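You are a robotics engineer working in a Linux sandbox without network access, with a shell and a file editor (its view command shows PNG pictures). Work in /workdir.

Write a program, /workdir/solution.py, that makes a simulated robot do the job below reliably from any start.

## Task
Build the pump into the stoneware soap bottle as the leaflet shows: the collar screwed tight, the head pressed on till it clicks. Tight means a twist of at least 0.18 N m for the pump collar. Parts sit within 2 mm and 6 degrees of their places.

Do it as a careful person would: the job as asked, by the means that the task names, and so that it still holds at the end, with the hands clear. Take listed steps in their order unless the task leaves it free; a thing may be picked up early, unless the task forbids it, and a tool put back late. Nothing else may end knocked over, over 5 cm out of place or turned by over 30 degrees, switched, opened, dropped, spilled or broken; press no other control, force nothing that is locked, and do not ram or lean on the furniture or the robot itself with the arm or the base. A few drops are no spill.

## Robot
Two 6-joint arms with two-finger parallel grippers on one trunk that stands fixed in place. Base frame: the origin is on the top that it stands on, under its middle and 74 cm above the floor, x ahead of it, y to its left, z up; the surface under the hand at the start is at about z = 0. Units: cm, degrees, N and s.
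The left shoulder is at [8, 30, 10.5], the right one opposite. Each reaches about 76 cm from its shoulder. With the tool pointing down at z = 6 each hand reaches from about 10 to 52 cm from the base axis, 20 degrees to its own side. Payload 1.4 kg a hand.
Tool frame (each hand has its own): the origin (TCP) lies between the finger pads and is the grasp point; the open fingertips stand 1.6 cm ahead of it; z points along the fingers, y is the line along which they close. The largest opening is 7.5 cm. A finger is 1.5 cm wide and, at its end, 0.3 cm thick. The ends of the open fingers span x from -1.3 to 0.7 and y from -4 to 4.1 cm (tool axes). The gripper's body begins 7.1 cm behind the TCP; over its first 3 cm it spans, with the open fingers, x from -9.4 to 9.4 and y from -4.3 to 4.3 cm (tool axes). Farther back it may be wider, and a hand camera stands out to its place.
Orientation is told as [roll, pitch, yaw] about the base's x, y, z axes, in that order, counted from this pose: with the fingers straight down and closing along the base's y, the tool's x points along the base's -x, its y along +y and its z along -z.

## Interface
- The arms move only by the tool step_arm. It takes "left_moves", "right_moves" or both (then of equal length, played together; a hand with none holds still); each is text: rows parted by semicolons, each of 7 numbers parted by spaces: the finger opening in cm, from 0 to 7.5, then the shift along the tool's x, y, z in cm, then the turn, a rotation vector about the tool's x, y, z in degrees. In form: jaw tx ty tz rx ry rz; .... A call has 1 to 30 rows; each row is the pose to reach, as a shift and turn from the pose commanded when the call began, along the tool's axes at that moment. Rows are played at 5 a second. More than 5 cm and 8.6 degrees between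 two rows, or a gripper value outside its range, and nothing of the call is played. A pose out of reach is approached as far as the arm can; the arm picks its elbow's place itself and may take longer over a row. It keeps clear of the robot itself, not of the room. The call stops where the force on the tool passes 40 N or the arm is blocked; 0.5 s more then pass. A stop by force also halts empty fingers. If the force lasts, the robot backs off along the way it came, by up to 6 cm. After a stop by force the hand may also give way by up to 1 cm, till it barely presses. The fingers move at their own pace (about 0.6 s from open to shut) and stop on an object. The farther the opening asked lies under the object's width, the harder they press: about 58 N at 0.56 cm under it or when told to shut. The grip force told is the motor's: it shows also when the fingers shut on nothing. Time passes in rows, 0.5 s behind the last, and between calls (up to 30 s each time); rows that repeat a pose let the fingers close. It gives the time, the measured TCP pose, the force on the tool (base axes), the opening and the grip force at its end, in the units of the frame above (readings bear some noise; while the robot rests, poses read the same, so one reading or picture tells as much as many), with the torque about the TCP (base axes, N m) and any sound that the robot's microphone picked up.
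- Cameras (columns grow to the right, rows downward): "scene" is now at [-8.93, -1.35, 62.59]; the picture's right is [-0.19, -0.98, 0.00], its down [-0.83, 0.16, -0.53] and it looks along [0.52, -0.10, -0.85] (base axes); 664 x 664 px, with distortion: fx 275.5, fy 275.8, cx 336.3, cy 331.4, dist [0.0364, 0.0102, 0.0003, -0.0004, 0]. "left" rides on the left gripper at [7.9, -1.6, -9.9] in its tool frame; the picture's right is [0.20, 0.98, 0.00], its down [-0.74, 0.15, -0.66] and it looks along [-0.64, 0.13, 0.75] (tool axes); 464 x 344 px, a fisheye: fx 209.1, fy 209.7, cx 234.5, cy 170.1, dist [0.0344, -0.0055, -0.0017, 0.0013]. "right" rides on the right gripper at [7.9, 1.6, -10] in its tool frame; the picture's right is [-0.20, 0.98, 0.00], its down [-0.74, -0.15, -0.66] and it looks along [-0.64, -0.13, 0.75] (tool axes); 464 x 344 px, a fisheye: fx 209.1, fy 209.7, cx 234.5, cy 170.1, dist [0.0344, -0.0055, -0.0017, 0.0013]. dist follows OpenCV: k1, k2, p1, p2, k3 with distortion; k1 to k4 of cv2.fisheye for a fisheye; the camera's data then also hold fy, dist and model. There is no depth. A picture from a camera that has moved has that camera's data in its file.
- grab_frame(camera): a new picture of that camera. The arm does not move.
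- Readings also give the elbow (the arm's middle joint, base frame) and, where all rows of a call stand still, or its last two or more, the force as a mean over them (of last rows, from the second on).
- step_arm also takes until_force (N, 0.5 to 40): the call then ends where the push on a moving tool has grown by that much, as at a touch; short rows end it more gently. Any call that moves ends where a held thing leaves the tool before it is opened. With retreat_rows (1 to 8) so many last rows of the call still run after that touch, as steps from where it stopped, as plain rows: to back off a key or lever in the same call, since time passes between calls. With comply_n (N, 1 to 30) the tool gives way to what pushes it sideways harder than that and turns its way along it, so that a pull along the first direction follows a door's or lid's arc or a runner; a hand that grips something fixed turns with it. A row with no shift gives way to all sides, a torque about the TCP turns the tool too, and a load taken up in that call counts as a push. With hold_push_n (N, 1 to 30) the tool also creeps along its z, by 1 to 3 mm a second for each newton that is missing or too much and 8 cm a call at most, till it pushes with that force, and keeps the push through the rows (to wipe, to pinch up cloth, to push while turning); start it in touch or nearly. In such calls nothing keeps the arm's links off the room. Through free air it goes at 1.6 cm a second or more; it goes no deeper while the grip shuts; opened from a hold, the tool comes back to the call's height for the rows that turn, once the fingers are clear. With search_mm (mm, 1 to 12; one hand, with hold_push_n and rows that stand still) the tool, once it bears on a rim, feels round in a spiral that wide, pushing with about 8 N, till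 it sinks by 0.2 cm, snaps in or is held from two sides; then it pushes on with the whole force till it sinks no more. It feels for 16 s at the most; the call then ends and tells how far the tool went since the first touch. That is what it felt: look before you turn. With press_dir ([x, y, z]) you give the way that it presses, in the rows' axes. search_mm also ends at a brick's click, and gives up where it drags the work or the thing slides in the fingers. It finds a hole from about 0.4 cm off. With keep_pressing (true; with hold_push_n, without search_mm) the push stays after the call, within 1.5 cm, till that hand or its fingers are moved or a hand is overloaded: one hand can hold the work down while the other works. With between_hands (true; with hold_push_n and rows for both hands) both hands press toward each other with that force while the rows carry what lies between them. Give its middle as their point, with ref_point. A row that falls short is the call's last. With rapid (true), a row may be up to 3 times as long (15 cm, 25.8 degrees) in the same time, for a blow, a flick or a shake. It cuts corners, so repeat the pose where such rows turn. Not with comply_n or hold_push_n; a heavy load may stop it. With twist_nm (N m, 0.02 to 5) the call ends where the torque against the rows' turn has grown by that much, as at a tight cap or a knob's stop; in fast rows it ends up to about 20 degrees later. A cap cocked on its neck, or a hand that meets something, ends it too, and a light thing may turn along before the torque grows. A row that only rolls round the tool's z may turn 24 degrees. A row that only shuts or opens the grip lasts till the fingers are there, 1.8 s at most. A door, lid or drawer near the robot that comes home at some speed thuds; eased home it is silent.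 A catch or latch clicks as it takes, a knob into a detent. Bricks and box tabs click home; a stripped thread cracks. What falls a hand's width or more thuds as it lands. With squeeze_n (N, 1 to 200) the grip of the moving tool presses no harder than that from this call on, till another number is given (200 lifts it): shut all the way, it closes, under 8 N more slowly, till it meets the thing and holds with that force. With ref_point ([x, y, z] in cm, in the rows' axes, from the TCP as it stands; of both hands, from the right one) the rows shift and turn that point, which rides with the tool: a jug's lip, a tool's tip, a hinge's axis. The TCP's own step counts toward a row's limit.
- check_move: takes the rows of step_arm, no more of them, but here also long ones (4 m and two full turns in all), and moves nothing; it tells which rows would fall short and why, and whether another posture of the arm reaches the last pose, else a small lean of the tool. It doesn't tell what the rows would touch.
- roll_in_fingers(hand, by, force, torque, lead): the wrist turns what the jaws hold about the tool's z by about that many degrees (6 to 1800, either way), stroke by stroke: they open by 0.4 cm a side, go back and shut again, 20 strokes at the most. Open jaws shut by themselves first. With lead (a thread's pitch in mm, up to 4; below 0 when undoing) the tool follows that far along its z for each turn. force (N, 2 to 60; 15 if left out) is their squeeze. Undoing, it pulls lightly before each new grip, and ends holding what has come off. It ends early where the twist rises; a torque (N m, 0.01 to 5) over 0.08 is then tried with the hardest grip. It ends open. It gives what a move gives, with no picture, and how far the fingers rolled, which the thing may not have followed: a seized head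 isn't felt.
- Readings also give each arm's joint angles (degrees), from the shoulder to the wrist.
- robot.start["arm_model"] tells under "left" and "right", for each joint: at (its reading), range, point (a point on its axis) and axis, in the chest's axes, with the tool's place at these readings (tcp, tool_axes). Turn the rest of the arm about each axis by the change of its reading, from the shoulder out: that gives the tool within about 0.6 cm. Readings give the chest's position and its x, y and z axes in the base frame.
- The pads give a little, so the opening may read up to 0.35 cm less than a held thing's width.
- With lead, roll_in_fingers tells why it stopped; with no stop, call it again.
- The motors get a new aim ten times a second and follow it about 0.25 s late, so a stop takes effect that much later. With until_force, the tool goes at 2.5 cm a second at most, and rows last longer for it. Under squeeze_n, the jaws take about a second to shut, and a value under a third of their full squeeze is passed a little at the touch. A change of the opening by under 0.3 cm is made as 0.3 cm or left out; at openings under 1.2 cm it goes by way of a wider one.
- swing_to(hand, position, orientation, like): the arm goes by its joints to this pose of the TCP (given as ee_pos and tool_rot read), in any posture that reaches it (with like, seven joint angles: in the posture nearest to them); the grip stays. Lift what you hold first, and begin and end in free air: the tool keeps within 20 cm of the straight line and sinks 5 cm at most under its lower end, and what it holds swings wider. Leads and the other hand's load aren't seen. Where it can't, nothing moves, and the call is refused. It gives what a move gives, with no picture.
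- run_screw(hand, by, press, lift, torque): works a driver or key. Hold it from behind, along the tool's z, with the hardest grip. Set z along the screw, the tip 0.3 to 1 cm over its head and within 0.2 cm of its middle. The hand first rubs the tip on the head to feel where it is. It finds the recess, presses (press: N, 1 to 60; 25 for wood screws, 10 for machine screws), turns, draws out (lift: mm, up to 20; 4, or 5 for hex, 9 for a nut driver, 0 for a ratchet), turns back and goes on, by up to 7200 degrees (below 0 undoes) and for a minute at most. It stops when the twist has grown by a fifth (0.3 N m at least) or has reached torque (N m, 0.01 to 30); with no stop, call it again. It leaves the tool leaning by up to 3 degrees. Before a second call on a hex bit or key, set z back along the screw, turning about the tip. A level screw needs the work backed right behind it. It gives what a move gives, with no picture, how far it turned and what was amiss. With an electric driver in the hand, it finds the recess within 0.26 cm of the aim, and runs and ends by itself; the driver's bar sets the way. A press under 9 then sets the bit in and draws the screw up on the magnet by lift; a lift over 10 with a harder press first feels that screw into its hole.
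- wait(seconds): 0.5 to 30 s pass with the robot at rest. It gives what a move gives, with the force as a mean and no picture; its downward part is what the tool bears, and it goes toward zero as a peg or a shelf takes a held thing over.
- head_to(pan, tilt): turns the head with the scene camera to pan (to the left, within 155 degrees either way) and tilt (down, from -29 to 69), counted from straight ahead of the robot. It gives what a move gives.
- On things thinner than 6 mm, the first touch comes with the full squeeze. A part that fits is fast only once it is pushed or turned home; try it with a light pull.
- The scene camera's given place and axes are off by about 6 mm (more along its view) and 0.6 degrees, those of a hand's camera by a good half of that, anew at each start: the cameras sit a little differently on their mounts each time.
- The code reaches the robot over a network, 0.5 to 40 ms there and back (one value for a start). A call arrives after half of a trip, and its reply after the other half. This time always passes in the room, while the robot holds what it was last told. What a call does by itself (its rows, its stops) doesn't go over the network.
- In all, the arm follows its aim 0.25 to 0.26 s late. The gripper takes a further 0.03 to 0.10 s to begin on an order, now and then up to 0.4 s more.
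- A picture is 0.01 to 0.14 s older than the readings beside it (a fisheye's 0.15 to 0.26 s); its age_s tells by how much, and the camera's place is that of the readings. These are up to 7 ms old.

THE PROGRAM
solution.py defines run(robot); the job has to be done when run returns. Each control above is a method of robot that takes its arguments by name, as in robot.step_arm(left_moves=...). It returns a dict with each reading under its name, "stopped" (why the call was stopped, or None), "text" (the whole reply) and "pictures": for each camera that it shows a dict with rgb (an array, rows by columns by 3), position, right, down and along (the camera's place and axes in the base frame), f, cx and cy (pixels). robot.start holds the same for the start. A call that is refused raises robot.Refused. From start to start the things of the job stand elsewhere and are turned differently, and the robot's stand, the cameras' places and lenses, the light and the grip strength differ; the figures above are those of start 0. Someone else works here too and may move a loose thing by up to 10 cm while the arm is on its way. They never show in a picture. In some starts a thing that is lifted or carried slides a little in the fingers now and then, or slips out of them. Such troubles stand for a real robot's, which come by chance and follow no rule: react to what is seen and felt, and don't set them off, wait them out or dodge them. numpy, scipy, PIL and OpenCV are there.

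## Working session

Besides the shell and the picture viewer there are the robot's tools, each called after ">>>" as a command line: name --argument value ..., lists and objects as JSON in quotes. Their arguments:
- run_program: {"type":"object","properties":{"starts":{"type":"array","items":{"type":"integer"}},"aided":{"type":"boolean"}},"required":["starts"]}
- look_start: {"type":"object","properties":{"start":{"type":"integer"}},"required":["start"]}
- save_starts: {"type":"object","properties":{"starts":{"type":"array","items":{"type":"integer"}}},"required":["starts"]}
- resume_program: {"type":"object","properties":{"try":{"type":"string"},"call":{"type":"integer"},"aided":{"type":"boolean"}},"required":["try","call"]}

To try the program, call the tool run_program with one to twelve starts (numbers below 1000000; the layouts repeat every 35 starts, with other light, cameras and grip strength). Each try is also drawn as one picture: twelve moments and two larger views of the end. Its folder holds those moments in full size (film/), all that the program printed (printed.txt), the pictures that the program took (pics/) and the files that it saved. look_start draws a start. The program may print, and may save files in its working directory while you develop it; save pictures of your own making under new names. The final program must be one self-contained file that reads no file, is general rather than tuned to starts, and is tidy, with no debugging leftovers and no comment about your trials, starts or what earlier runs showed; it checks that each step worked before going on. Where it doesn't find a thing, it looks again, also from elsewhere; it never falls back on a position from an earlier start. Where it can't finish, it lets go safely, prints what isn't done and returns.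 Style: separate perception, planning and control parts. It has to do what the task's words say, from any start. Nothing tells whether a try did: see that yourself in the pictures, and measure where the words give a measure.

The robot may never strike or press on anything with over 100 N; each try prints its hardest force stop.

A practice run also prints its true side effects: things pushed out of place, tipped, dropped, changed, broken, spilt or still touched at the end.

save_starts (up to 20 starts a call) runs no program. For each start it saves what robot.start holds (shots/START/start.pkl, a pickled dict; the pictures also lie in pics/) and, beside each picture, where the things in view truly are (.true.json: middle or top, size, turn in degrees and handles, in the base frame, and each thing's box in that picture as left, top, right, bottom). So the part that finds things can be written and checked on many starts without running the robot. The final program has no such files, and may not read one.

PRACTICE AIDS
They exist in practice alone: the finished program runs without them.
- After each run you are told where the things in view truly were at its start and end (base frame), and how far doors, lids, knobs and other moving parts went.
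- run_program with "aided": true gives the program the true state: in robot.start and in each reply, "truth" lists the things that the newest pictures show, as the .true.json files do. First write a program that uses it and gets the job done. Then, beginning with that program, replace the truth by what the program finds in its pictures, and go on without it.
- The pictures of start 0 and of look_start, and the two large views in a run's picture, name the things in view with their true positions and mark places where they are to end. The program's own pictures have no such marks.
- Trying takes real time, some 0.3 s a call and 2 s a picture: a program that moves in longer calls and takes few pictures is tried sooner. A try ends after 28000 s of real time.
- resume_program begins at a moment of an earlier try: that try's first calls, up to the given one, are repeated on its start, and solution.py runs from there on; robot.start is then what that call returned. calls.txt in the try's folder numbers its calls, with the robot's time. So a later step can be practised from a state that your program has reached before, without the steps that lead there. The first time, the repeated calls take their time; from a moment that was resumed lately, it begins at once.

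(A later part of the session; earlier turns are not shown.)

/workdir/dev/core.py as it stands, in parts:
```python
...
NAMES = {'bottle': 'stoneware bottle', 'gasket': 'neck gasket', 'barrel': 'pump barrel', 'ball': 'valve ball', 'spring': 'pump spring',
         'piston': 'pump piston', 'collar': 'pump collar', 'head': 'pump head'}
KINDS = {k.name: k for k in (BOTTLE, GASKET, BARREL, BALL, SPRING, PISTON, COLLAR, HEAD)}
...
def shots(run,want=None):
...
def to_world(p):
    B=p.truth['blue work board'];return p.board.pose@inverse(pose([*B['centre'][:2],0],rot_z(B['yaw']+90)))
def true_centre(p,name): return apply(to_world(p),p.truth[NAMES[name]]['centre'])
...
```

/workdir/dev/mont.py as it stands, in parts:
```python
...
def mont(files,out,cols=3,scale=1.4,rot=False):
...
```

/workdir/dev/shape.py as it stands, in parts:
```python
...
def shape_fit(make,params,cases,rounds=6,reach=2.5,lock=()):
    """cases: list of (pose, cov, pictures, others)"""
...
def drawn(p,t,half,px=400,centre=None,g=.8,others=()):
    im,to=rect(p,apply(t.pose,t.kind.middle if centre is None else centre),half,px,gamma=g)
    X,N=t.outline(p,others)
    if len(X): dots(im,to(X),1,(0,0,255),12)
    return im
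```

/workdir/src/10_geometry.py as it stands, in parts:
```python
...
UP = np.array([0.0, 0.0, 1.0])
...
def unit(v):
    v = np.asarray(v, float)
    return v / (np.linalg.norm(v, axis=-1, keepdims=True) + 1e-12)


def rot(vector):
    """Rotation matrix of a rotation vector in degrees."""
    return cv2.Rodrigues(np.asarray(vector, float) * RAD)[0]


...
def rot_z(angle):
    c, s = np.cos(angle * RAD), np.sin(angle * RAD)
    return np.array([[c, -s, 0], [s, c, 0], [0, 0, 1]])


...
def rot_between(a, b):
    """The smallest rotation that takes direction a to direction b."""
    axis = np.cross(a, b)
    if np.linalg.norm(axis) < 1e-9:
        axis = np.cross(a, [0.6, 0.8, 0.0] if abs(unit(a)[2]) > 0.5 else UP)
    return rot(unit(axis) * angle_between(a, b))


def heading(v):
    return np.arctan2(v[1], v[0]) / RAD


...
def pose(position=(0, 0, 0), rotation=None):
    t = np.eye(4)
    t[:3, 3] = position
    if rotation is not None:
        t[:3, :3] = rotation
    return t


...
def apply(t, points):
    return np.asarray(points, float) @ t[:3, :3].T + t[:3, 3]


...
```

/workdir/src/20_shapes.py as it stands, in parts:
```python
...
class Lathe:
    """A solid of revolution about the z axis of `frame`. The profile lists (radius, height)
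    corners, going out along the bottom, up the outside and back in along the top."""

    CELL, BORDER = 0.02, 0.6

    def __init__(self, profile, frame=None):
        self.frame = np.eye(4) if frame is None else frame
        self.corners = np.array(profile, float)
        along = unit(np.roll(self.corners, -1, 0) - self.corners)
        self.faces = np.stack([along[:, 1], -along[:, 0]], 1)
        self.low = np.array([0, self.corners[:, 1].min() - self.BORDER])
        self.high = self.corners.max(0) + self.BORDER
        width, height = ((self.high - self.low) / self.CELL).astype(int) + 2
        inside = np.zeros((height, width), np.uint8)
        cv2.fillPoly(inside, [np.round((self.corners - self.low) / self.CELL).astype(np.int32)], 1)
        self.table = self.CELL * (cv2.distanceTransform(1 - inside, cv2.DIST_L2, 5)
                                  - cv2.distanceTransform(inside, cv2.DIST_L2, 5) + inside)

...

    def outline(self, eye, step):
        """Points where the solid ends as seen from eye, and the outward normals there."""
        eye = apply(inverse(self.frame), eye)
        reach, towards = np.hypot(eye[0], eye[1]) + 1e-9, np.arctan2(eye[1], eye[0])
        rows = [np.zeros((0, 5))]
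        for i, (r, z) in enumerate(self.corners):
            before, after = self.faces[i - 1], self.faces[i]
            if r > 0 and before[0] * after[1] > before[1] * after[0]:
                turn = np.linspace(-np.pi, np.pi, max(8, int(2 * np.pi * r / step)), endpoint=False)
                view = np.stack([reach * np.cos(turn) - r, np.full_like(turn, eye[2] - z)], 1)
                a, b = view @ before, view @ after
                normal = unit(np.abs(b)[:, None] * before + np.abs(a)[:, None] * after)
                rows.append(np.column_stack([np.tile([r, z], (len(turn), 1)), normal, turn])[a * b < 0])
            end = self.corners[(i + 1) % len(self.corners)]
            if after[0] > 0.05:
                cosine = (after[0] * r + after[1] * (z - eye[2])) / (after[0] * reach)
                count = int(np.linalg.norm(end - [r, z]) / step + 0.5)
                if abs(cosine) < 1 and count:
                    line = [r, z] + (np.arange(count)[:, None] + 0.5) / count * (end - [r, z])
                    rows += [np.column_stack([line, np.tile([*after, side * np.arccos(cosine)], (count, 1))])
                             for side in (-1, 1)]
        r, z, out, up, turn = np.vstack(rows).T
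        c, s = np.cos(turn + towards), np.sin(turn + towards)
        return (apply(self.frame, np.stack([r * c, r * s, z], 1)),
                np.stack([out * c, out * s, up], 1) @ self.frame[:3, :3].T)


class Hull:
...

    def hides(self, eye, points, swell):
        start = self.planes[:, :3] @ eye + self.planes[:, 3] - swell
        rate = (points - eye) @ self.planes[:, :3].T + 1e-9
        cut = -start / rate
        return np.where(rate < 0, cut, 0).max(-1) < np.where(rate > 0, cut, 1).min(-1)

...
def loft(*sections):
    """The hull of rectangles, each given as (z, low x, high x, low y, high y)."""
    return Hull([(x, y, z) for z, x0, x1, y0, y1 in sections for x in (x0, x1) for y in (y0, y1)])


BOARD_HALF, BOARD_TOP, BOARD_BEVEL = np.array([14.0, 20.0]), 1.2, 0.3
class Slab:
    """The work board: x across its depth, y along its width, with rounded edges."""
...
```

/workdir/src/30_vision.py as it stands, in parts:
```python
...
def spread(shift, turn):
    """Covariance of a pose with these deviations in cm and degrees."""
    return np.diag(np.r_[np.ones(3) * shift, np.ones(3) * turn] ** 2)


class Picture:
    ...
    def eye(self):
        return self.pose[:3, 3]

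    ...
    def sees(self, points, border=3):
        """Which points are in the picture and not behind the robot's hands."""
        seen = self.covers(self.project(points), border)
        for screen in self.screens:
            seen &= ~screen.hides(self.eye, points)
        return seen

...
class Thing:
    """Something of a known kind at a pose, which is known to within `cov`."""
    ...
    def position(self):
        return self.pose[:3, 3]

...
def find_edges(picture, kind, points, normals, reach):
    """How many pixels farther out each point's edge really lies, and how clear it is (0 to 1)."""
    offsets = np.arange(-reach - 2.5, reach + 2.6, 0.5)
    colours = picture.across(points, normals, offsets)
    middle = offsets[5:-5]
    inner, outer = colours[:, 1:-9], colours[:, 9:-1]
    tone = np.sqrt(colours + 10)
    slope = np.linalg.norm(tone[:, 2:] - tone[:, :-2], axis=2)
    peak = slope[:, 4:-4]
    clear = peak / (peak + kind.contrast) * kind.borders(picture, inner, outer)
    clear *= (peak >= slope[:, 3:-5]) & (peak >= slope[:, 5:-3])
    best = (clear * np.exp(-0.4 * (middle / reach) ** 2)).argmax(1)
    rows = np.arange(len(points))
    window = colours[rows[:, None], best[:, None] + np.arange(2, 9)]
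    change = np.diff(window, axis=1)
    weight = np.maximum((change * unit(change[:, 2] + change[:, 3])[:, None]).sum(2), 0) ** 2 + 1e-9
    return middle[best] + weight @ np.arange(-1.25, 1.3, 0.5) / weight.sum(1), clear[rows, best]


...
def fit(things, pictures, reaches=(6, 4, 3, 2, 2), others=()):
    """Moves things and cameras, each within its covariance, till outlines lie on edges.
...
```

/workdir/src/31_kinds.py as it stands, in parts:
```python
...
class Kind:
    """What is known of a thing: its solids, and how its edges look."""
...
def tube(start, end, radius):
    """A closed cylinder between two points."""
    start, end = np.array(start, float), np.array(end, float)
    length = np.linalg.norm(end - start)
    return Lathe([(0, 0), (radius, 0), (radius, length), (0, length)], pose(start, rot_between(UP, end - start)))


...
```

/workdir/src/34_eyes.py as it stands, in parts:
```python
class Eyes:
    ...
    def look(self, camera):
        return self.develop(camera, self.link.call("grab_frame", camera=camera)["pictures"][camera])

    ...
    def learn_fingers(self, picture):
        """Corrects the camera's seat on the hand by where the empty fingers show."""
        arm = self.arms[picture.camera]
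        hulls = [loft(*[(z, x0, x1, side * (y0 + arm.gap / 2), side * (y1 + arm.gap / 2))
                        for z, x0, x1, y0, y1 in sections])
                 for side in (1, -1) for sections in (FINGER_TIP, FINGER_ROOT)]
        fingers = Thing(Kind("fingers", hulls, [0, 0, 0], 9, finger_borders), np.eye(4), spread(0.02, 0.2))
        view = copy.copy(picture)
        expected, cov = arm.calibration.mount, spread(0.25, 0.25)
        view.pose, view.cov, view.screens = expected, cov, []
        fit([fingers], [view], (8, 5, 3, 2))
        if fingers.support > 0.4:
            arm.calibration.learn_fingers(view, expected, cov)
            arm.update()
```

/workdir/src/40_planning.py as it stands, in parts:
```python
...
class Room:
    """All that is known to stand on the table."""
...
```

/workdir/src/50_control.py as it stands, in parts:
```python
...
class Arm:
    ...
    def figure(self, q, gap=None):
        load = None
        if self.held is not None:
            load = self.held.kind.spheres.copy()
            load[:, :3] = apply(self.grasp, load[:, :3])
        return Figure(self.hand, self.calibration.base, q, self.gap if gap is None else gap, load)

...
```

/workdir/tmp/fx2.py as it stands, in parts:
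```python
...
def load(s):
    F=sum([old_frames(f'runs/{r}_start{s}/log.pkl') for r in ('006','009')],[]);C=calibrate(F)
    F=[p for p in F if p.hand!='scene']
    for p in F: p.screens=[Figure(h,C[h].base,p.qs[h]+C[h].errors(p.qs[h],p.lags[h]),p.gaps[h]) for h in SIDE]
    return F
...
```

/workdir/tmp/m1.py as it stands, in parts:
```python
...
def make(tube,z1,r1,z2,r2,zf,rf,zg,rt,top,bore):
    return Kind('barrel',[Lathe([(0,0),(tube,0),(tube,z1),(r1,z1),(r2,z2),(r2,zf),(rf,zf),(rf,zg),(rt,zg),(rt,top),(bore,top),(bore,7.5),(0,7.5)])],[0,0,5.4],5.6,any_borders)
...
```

View /workdir/tmp/o.png

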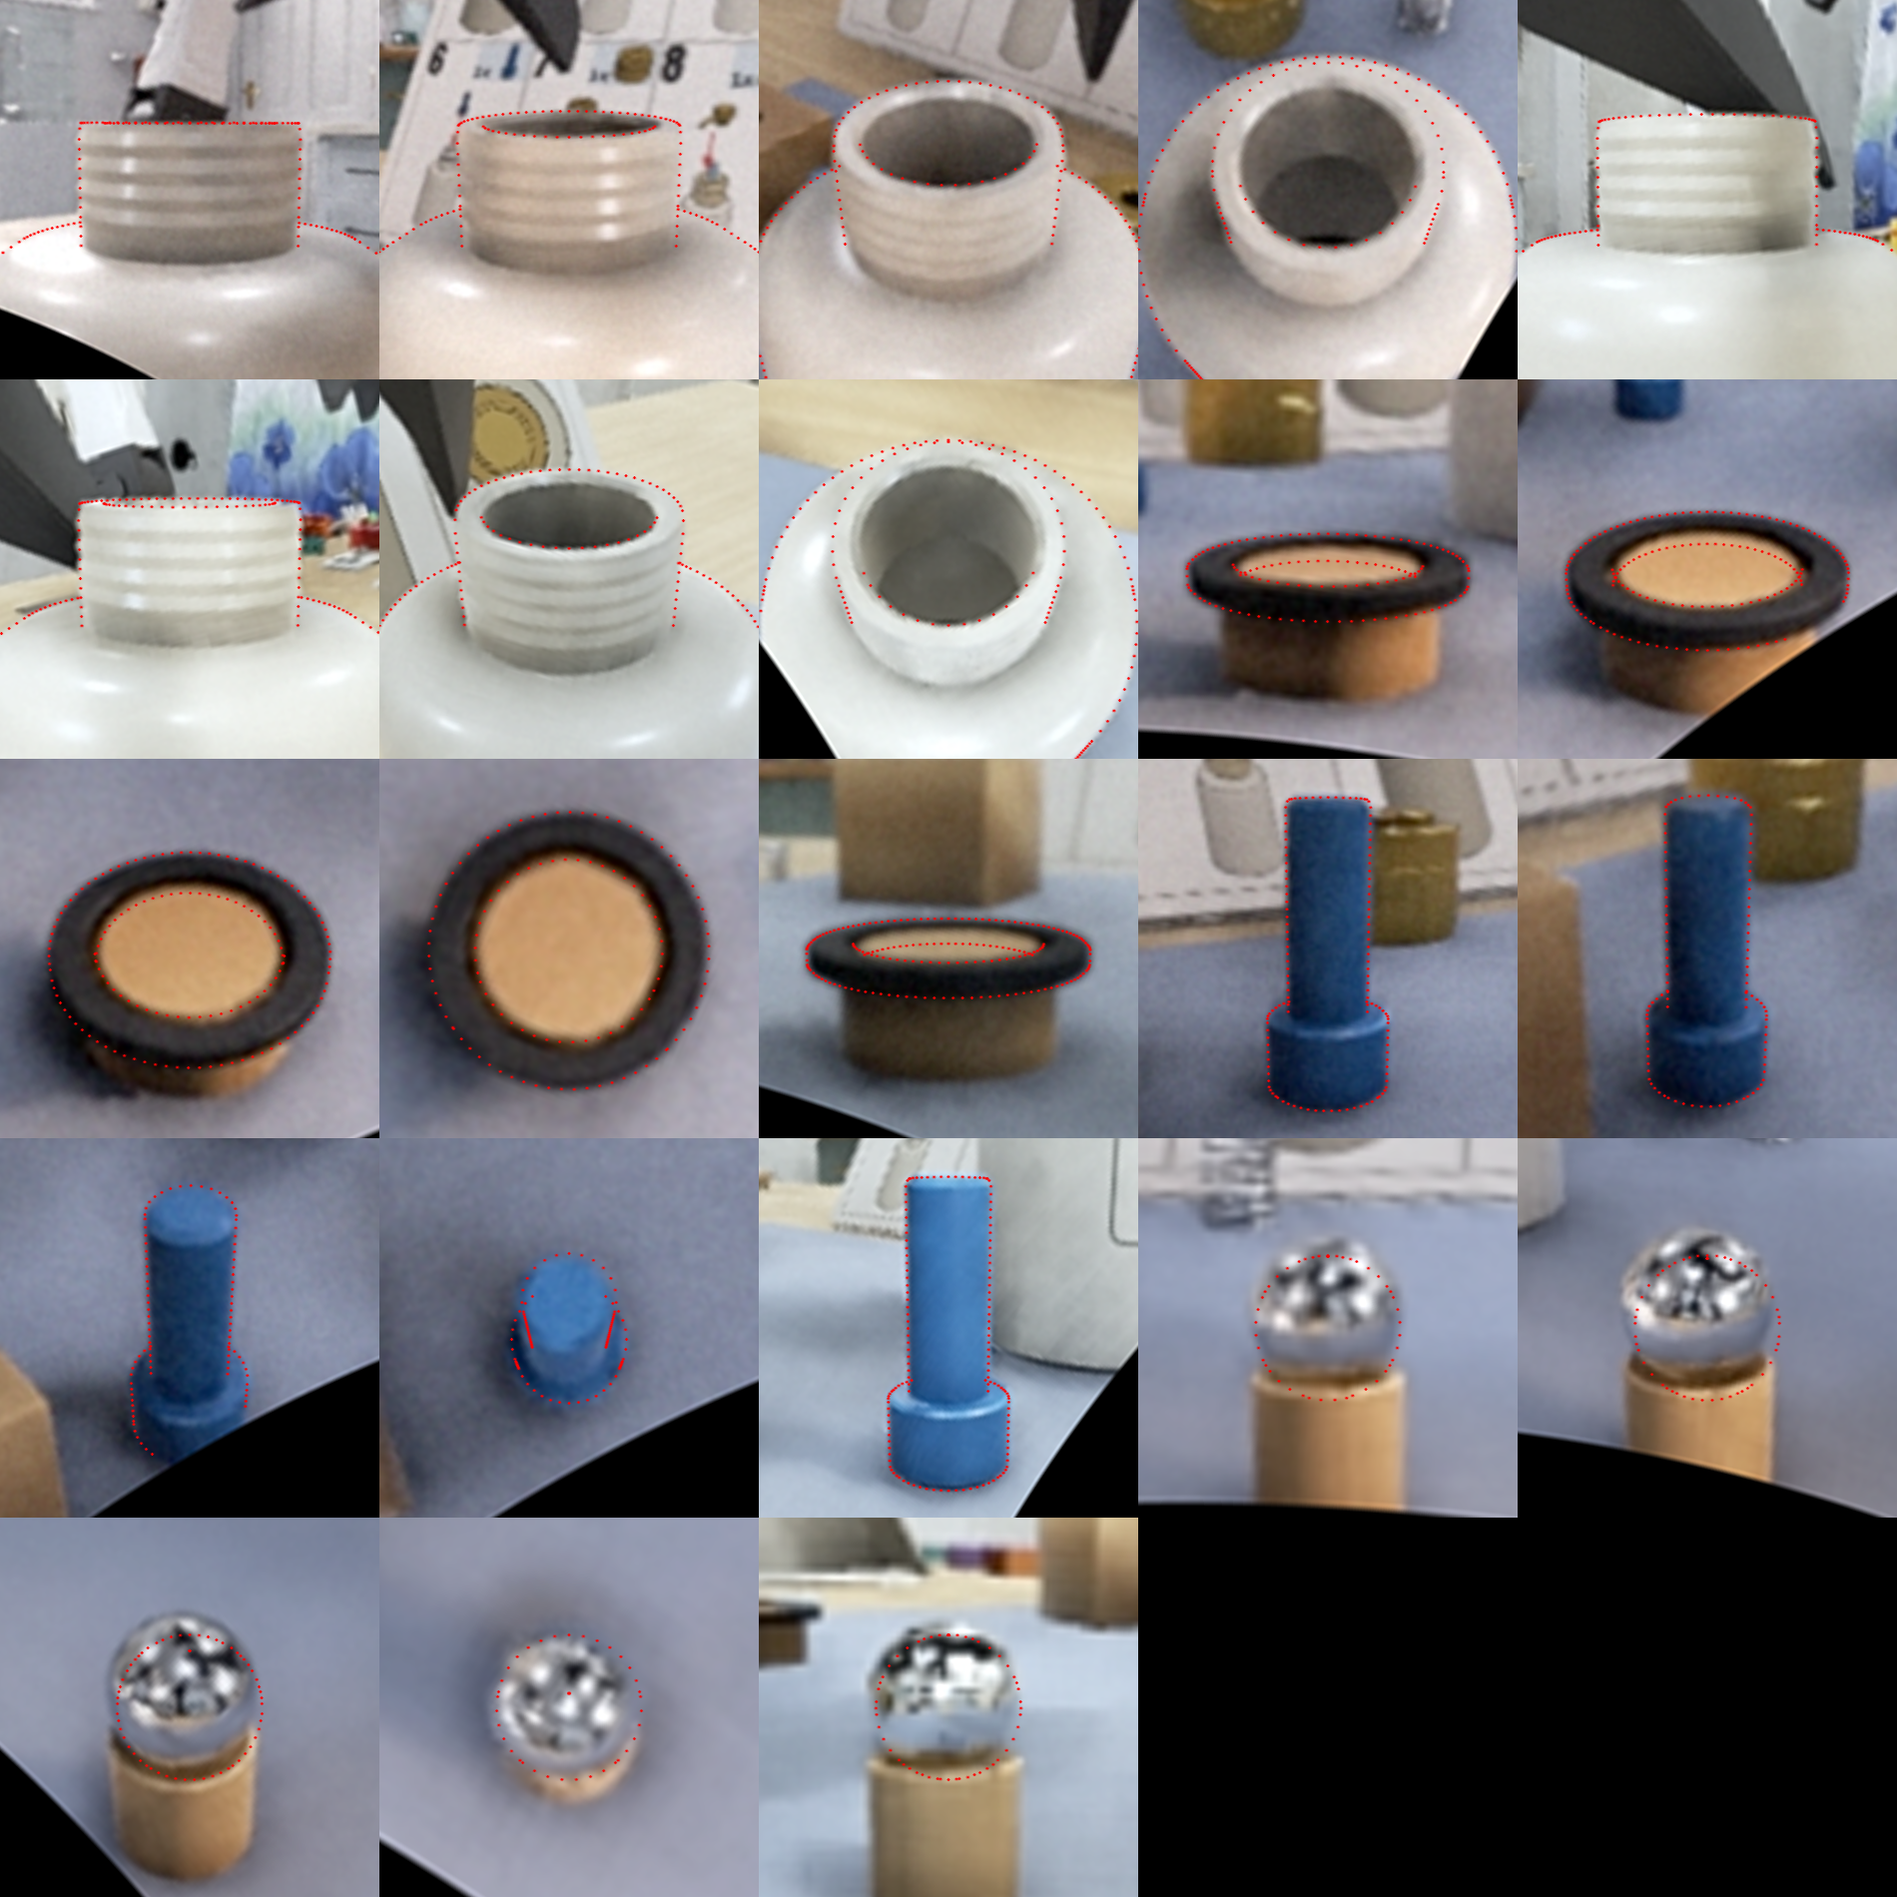

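```bash
cd /workdir; cat > tmp/m4.py <<'E'
import sys; sys.path.insert(0,'/workdir/dev')
from shape import *
R=['013_start2','013_start21','013_start3','013_start15','013_start19','013_start33','012_start0']
def collar(r,h,rb,top,hole,bore): return Kind('c',[Lathe([(bore,0),(r,0),(r,h-.05),(r-.05,h),(rb,h),(rb,top),(hole,top),(hole,2.2),(bore,2.2)])],[0,0,1.45],2.4,any_borders)
def head(rs,z0,r,top,zs,rt,x1,x2,z2): return Kind('h',[Lathe([(.5,0),(rs,0),(rs,z0),(r-.12,z0),(r,z0+.12),(r,top-.18),(r-.18,top),(0,top),(0,.9),(.5,.9)]),tube([1.1,0,zs],[x1,0,zs],rt),tube([x1-.1,0,zs+.03],[x2,0,z2],rt)],[1.5,0,1.1],3.2,any_borders)
ims=[]
for n,make,par,mid in(('collar',collar,dict(r=1.86,h=2.57,rb=1.25,top=2.87,hole=.55,bore=1.5),[0,0,1.45]),('head',head,dict(rs=.8,z0=.9,r=1.3,top=2.2,zs=1.6,rt=.32,x1=3.8,x2=4.2,z2=1.2),[1.55,0,1.1])):
    cases=[]
    for r in R:
        P=shots(r,lambda i,s:s['tag']==n)
        if len(P)<2: continue
        p=P[0];T=p.truth[NAMES[n]];c=true_centre(p,n);best=None;K=make(**par)
        for az in (range(0,360,30) if 3<T['tilt']<177 else [0]):
          for sp in (range(0,360,90) if n=='head' else [0]):
            Rm=to_world(p)[:3,:3]@rot(rot_z(az)[:,0]*T['tilt'])
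            Rm=rot_z(T['yaw']+sp-heading(Rm[:,0]))@Rm if n=='head' and T['tilt']>177 else Rm@rot_z(T['yaw']+sp)
            t=Thing(K,pose(c-Rm@mid,Rm),spread(.15,6));fit([t],[copy.copy(p) for p in P],(6,3,2))
            if best is None or t.support>best.support:best=t
        print(r,n,T['tilt'],best.support)
        cases.append((best.pose,spread(.1,3),P,[]))
    out=shape_fit(make,par,cases,reach=3)
    ims+=[drawn(p,t,3.2 if n=='head' else 2.6,330) for t,Q in out for p in Q]
mont(ims,'tmp/o.png',6,1)
E
python3 tmp/m4.py
```

```text
013_start2 collar 90 0.807570977917981
013_start21 collar 0 0.8238636363636364
013_start3 collar 21 0.7784090909090909
013_start15 collar 21 0.7004950495049505
013_start19 collar 0 0.8311111111111111
013_start33 collar 0 0.6005361930294906
012_start0 collar 22 0.8233995584988962
{'r': (1.897, 0.004), 'h': (2.634, 0.008), 'rb': (1.272, 0.005), 'top': (2.972, 0.011), 'hole': (0.566, 0.005), 'bore': (1.619, 0.008)}
[0.82, 0.86, 0.78, 0.83, 0.8, 0.87, 0.83]
013_start2 head 0 0.7755775577557755
013_start21 head 32 0.8694267515923567
013_start3 head 180 0.647887323943662
013_start15 head 0 0.8471760797342193
013_start19 head 6 0.7724137931034483
013_start33 head 68 0.5202156334231806
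012_start0 head 0 0.7062314540059347
{'rs': (0.848, 0.006), 'z0': (0.957, 0.01), 'r': (1.274, 0.003), 'top': (2.192, 0.01), 'zs': (1.629, 0.011), 'rt': (0.319, 0.003), 'x1': (3.747, 0.024), 'x2': (4.202, 0.013), 'z2': (1.248, 0.018)}
[0.88, 0.87, 0.7, 0.89, 0.83, 0.49, 0.84]
```

View /workdir/tmp/o.png

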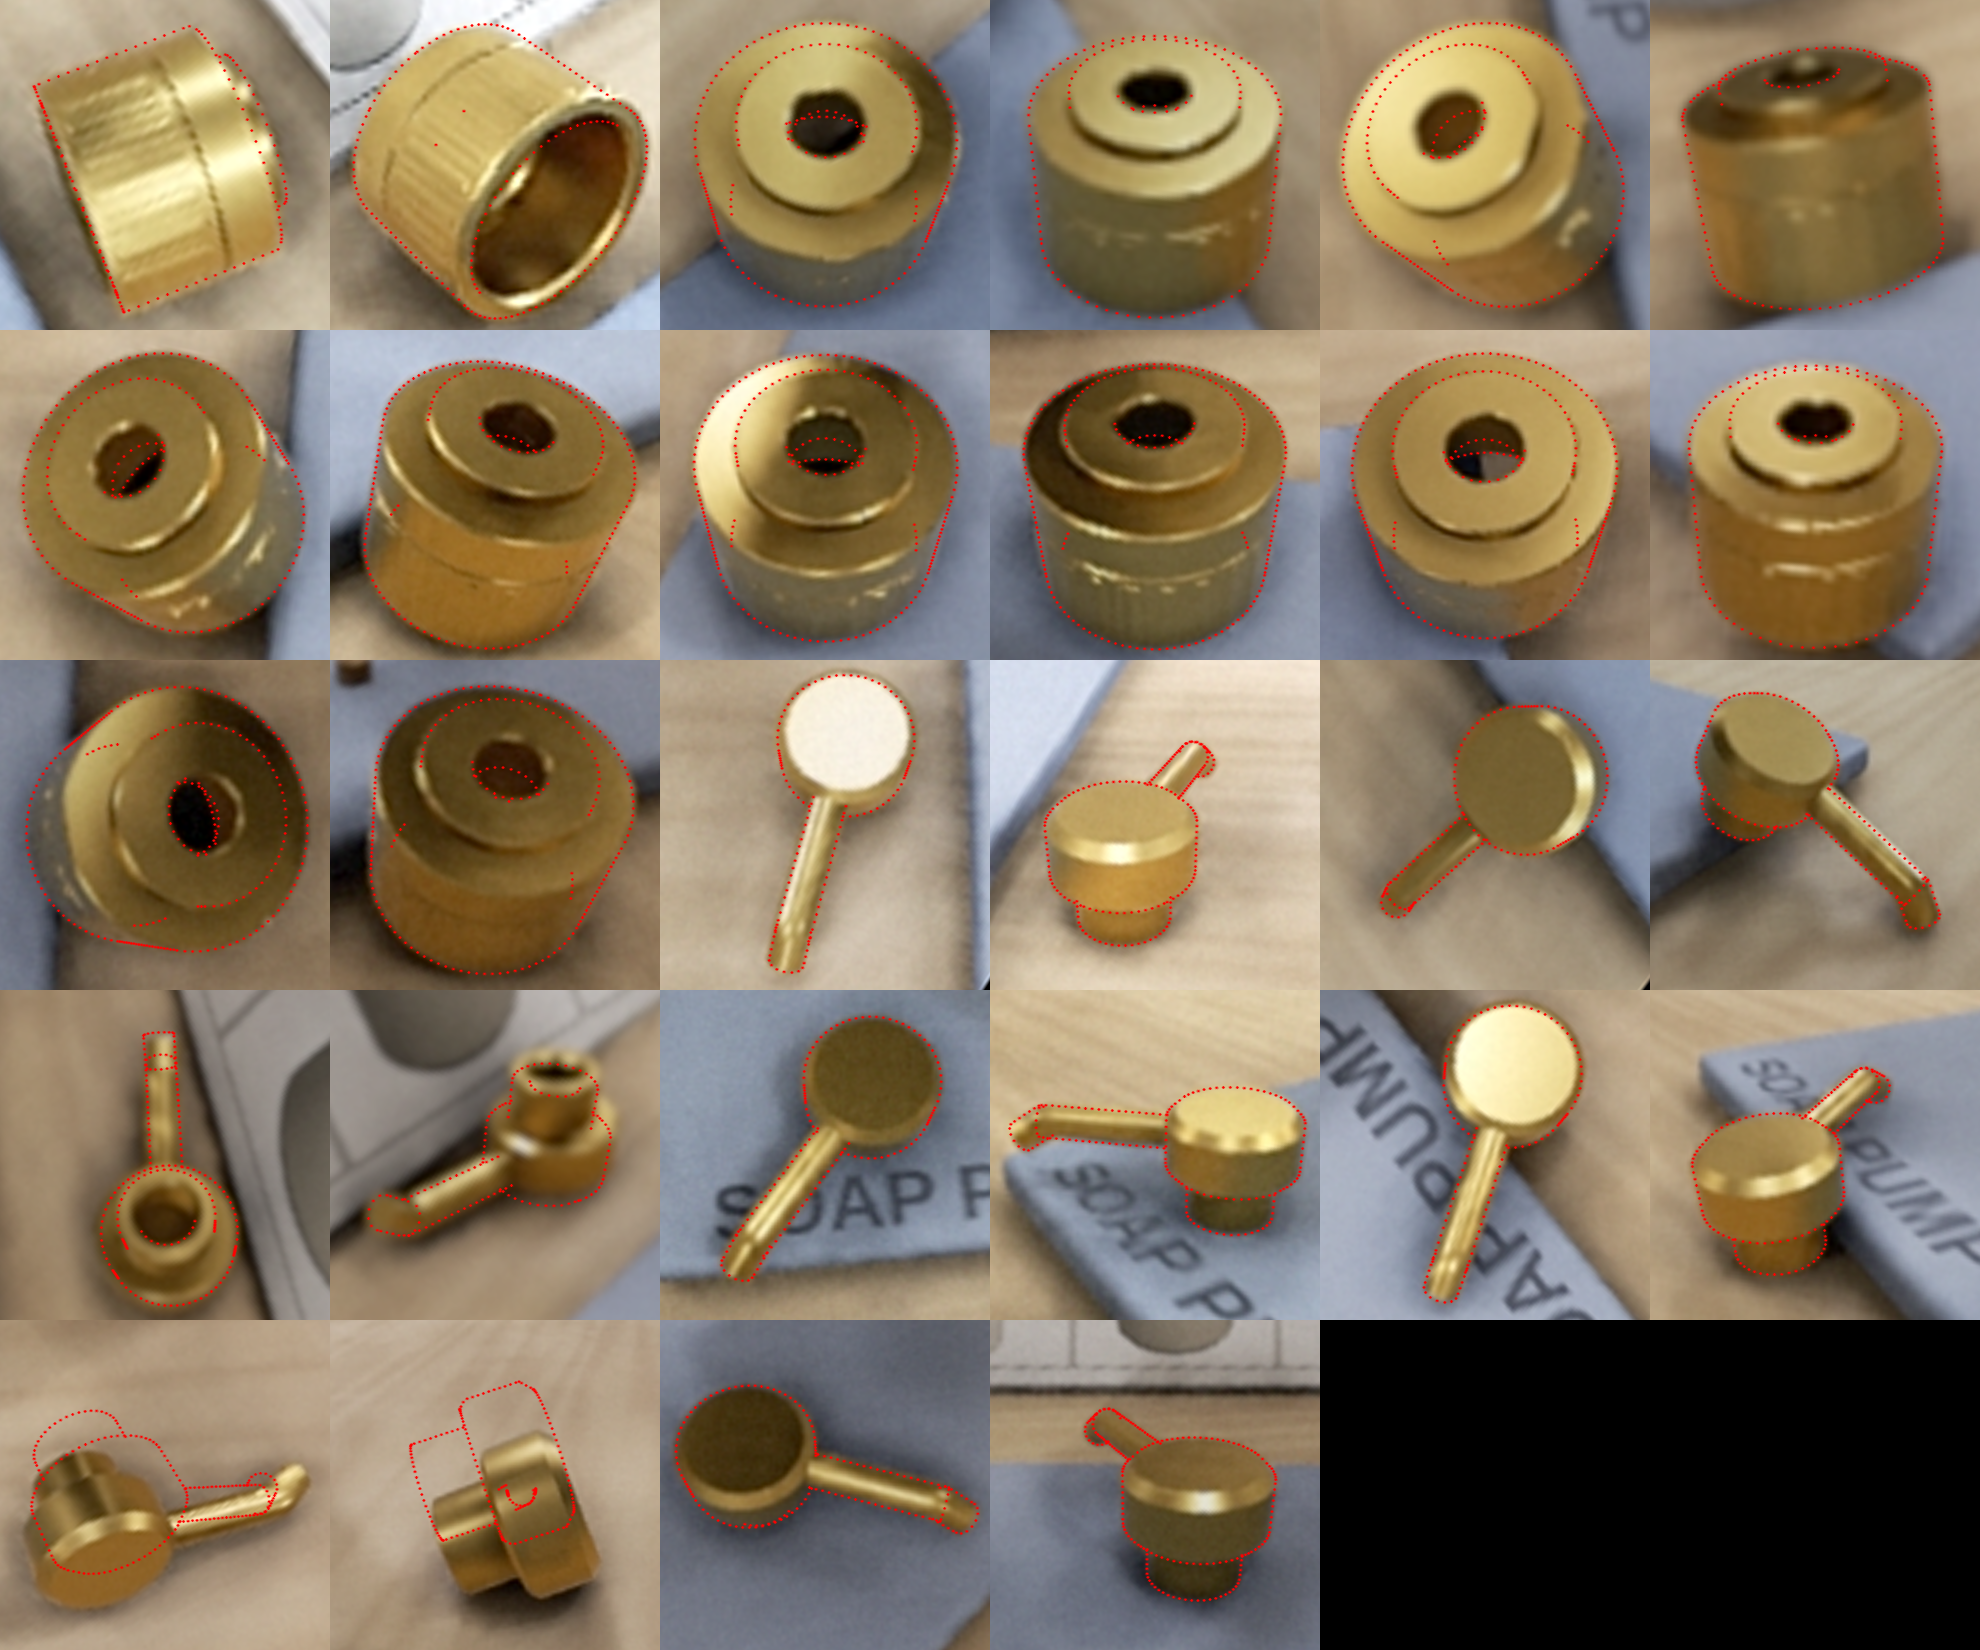

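```bash
cd /workdir; python3 - <<'E'
s=open('src/20_shapes.py').read()
s=s.replace('''    corners, going out along the bottom, up the outside and back in along the top."""
''','''    corners, going out along the bottom, up the outside and back in along the top. The corners
    numbered in `creases` show as an edge even where both their faces are seen."""
''')
s=s.replace('''    def __init__(self, profile, frame=None):
        self.frame = np.eye(4) if frame is None else frame
''','''    def __init__(self, profile, frame=None, creases=()):
        self.frame, self.creases = np.eye(4) if frame is None else frame, creases
''')
s=s.replace('''                normal = unit(np.abs(b)[:, None] * before + np.abs(a)[:, None] * after)
                rows.append(np.column_stack([np.tile([r, z], (len(turn), 1)), normal, turn])[a * b < 0])
''','''                normal = unit(np.sign(a)[:, None] * (a[:, None] * after - b[:, None] * before))
                shown = (a * b < 0) | (np.minimum(a, b) > 0) & (i in self.creases)
                rows.append(np.column_stack([np.tile([r, z], (len(turn), 1)), normal, turn])[shown])
''')
s=s.replace('''    def outline(self, eye, step):
        """Points where the solid ends''','''    def shell(self):
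        """Points spread over the surface."""
        rings = [start + share * (end - start) for start, end in zip(self.corners, np.roll(self.corners, -1, 0))
                 for share in np.arange(0, 1, 1 / (1 + int(np.linalg.norm(end - start) / 1.2)))]
        points = np.vstack([[rot_z(turn)[:, 0] * r + UP * z for turn in np.arange(0, 360, 90 / (1 + int(r * 2)))]
                            for r, z in rings])
        return apply(self.frame, points[np.unique((points / 0.3).round(), axis=0, return_index=True)[1]])

    def outline(self, eye, step):
        """Points where the solid ends''')
s=s.replace('''    def hides(self, eye, points, swell):''','''    def shell(self):
        return self.corners

    def hides(self, eye, points, swell):''')
s=s.replace('''    def outline(self, eye, step):
        points, normals = [], []
        for axis, sign''','''    def shell(self):
        return np.array([[*-BOARD_HALF, 0], [*BOARD_HALF, BOARD_TOP]])

    def outline(self, eye, step):
        points, normals = [], []
        for axis, sign''')
open('src/20_shapes.py','w').write(s)
E
cat > src/31_kinds.py <<'E'


def soft(value, width):
    """0 well below zero, 1 well above it."""
    return 0.5 + 0.5 * np.tanh(value / width)


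def blueness(rgb):
    return np.log((rgb[..., 2] + 8) / (rgb[..., 0] + 8))


def any_borders(inner, outer):
    return 1.0


def board_borders(inner, outer):
    return (soft(blueness(inner) + 0.03, 0.06) * soft(-0.08 - blueness(outer), 0.06)
            * soft(blueness(inner) - blueness(outer) - 0.25, 0.08)
            * soft(np.minimum(inner.max(-1), outer.max(-1)) - 50, 10))


def black_borders(inner, outer):
    return soft(outer.max(-1) / (inner.max(-1) + 10) - 1.35, 0.15) * soft(120 - inner.max(-1), 15)


def white_borders(inner, outer):
    return soft(0.24 - np.abs(blueness(inner) + 0.03), 0.05) * soft(inner.max(-1) - 55, 15)


def blue_borders(inner, outer):
    return soft(blueness(inner) - 0.45, 0.1) * soft(blueness(inner) - blueness(outer) - 0.15, 0.08)


def brass_borders(inner, outer):
    return soft(-0.1 - blueness(inner), 0.1) * soft(blueness(outer) - blueness(inner), 0.15)


def wood_borders(inner, outer):
    return soft(-0.25 - blueness(inner), 0.08) * soft(blueness(outer) - blueness(inner) - 0.2, 0.1)


class Kind:
    """What is known of a thing: its solids, and how its edges look."""

    def __init__(self, name, solids, borders, contrast=0.5, opaque=True):
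        self.name, self.solids, self.borders, self.contrast, self.opaque = name, solids, borders, contrast, opaque
        self.shell = np.vstack([solid.shell() for solid in solids])
        self.middle = (self.shell.min(0) + self.shell.max(0)) / 2
        self.radius = np.linalg.norm(self.shell - self.middle, axis=1).max() + 0.1


def tube(start, end, radius):
    """A closed cylinder between two points."""
    start, end = np.array(start, float), np.array(end, float)
    length = np.linalg.norm(end - start)
    return Lathe([(0, 0), (radius, 0), (radius, length), (0, length)], pose(start, rot_between(UP, end - start)))


BOARD = Kind("board", [Slab()], board_borders, 0.2)
BOTTLE = Kind("bottle", [Lathe([(0, 0), (2.75, 0), (2.9, 0.15), (2.9, 8.0), (2.77, 8.45), (2.3, 8.76), (1.47, 8.82),
                                (1.47, 10.35), (1.42, 10.4), (1.14, 10.4), (1.14, 6), (0, 6)], creases=[9])],
              white_borders)
GASKET = Kind("gasket", [Lathe([(1.1, 0), (1.41, 0), (1.46, 0.05), (1.46, 0.22), (1.41, 0.27), (1.1, 0.27)])],
              black_borders)
BARREL = Kind("barrel", [Lathe([(0, 0), (0.3, 0), (0.3, 5.12), (1.07, 5.81), (1.07, 9.7), (1.455, 9.7), (1.455, 10),
                                (1.065, 10), (1.065, 10.79), (0.82, 10.79), (0.82, 7.1), (0, 7.1)], creases=[9])],
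              white_borders)
BALL = Kind("ball", [Lathe([(0.6 * np.sin(a), -0.6 * np.cos(a)) for a in np.linspace(0, np.pi, 13)])], any_borders)
SPRING = Kind("spring", [tube([0, 0, 0], [0, 0, 2.2], 0.72)], any_borders, opaque=False)
PISTON = Kind("piston", [Lathe([(0, 0), (0.7, 0), (0.745, 0.05), (0.745, 0.9), (0.7, 0.96), (0.49, 0.96), (0.49, 3.54),
                                (0.45, 3.58), (0, 3.58)])], blue_borders)
COLLAR = Kind("collar", [Lathe([(1.57, 0), (1.88, 0), (1.88, 2.56), (1.83, 2.61), (1.27, 2.61), (1.27, 2.93),
                                (0.56, 2.93), (0.56, 2.3), (1.57, 2.3)], creases=[6])], brass_borders)
HEAD = Kind("head", [Lathe([(0.52, 0), (0.85, 0), (0.85, 0.96), (1.16, 0.96), (1.28, 1.08), (1.28, 2.02), (1.1, 2.2),
                            (0, 2.2), (0, 0.95), (0.52, 0.95)]),
                     tube([1.1, 0, 1.63], [3.75, 0, 1.63], 0.32), tube([3.65, 0, 1.66], [4.2, 0, 1.25], 0.32)],
            brass_borders)


def peg(radius, height):
    return Kind("peg", [tube([0, 0, 0], [0, 0, height], radius)], wood_borders)


BLOCK = Kind("block", [loft((0, -2, 2, -2, 2), (3.6, -2, 2, -2, 2))], wood_borders)
GASKET_SEAT, BALL_SEAT = np.array([-5.5, 7.5, 2.12]), np.array([-6.0, -8.0, 2.95])
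FIXTURES = [(BLOCK, (6, 13)), (peg(1.12, 0.9), GASKET_SEAT[:2]), (peg(0.6, 1.15), BALL_SEAT[:2]),
            (peg(0.45, 0.9), (-4.5, 14)), (peg(0.45, 0.9), (5.5, -14))]
E
python3 - <<'E'
import re
def sub(f,a,b):
    s=open(f).read(); assert a in s,(f,a); open(f,'w').write(s.replace(a,b))
sub('/workdir/src/30_vision.py','kind.borders(picture, inner, outer)','kind.borders(inner, outer)')
sub('/workdir/src/34_eyes.py','Kind("fingers", hulls, [0, 0, 0], 9, finger_borders)','Kind("fingers", hulls, black_borders, 0.3)')
sub('/workdir/src/50_control.py','''            load = self.held.kind.spheres.copy()
            load[:, :3] = apply(self.grasp, load[:, :3])
''','''            load = np.pad(apply(self.grasp, self.held.kind.shell), ((0, 0), (0, 1)), constant_values=0.1)
''')
E
cat > tmp/w8.py <<'E'
import sys; sys.path.insert(0,'/workdir/dev')
from shape import *
print({n:len(k.shell) for n,k in KINDS.items()})
ims=[]
for r,i in (('013_start19',34),('013_start33',18),('013_start33',19),('013_start3',17),('013_start3',19),('013_start15',31),('013_start15',32),('013_start15',17)):
    p=shots(r,lambda k,s:k==i)[0];room=Room(p.board)
    for t in room.fixtures:
        if p.sees(t.position[None]+UP*.5).all() and np.linalg.norm(t.position-p.eye)<19: ims.append(drawn(p,t,t.kind.radius*1.3,260))
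mont(ims,'tmp/o.png',7,1)
S=pickle.load(open('runs/013_start2/shots.pkl','rb'));print(S[-1]['truth']['soap pump leaflet'])
E
python3 tmp/w8.py
```

```text
{'bottle': 391, 'gasket': 48, 'barrel': 179, 'ball': 43, 'spring': 27, 'piston': 32, 'collar': 148, 'head': 109}
{'name': 'soap pump leaflet', 'centre': [63.6, -2.9, 13.3], 'size': [42.0, 19.3, 26.5], 'yaw': -86.0, 'tilt': 0, 'foot_top_z': [0.0, 26.5]}
```

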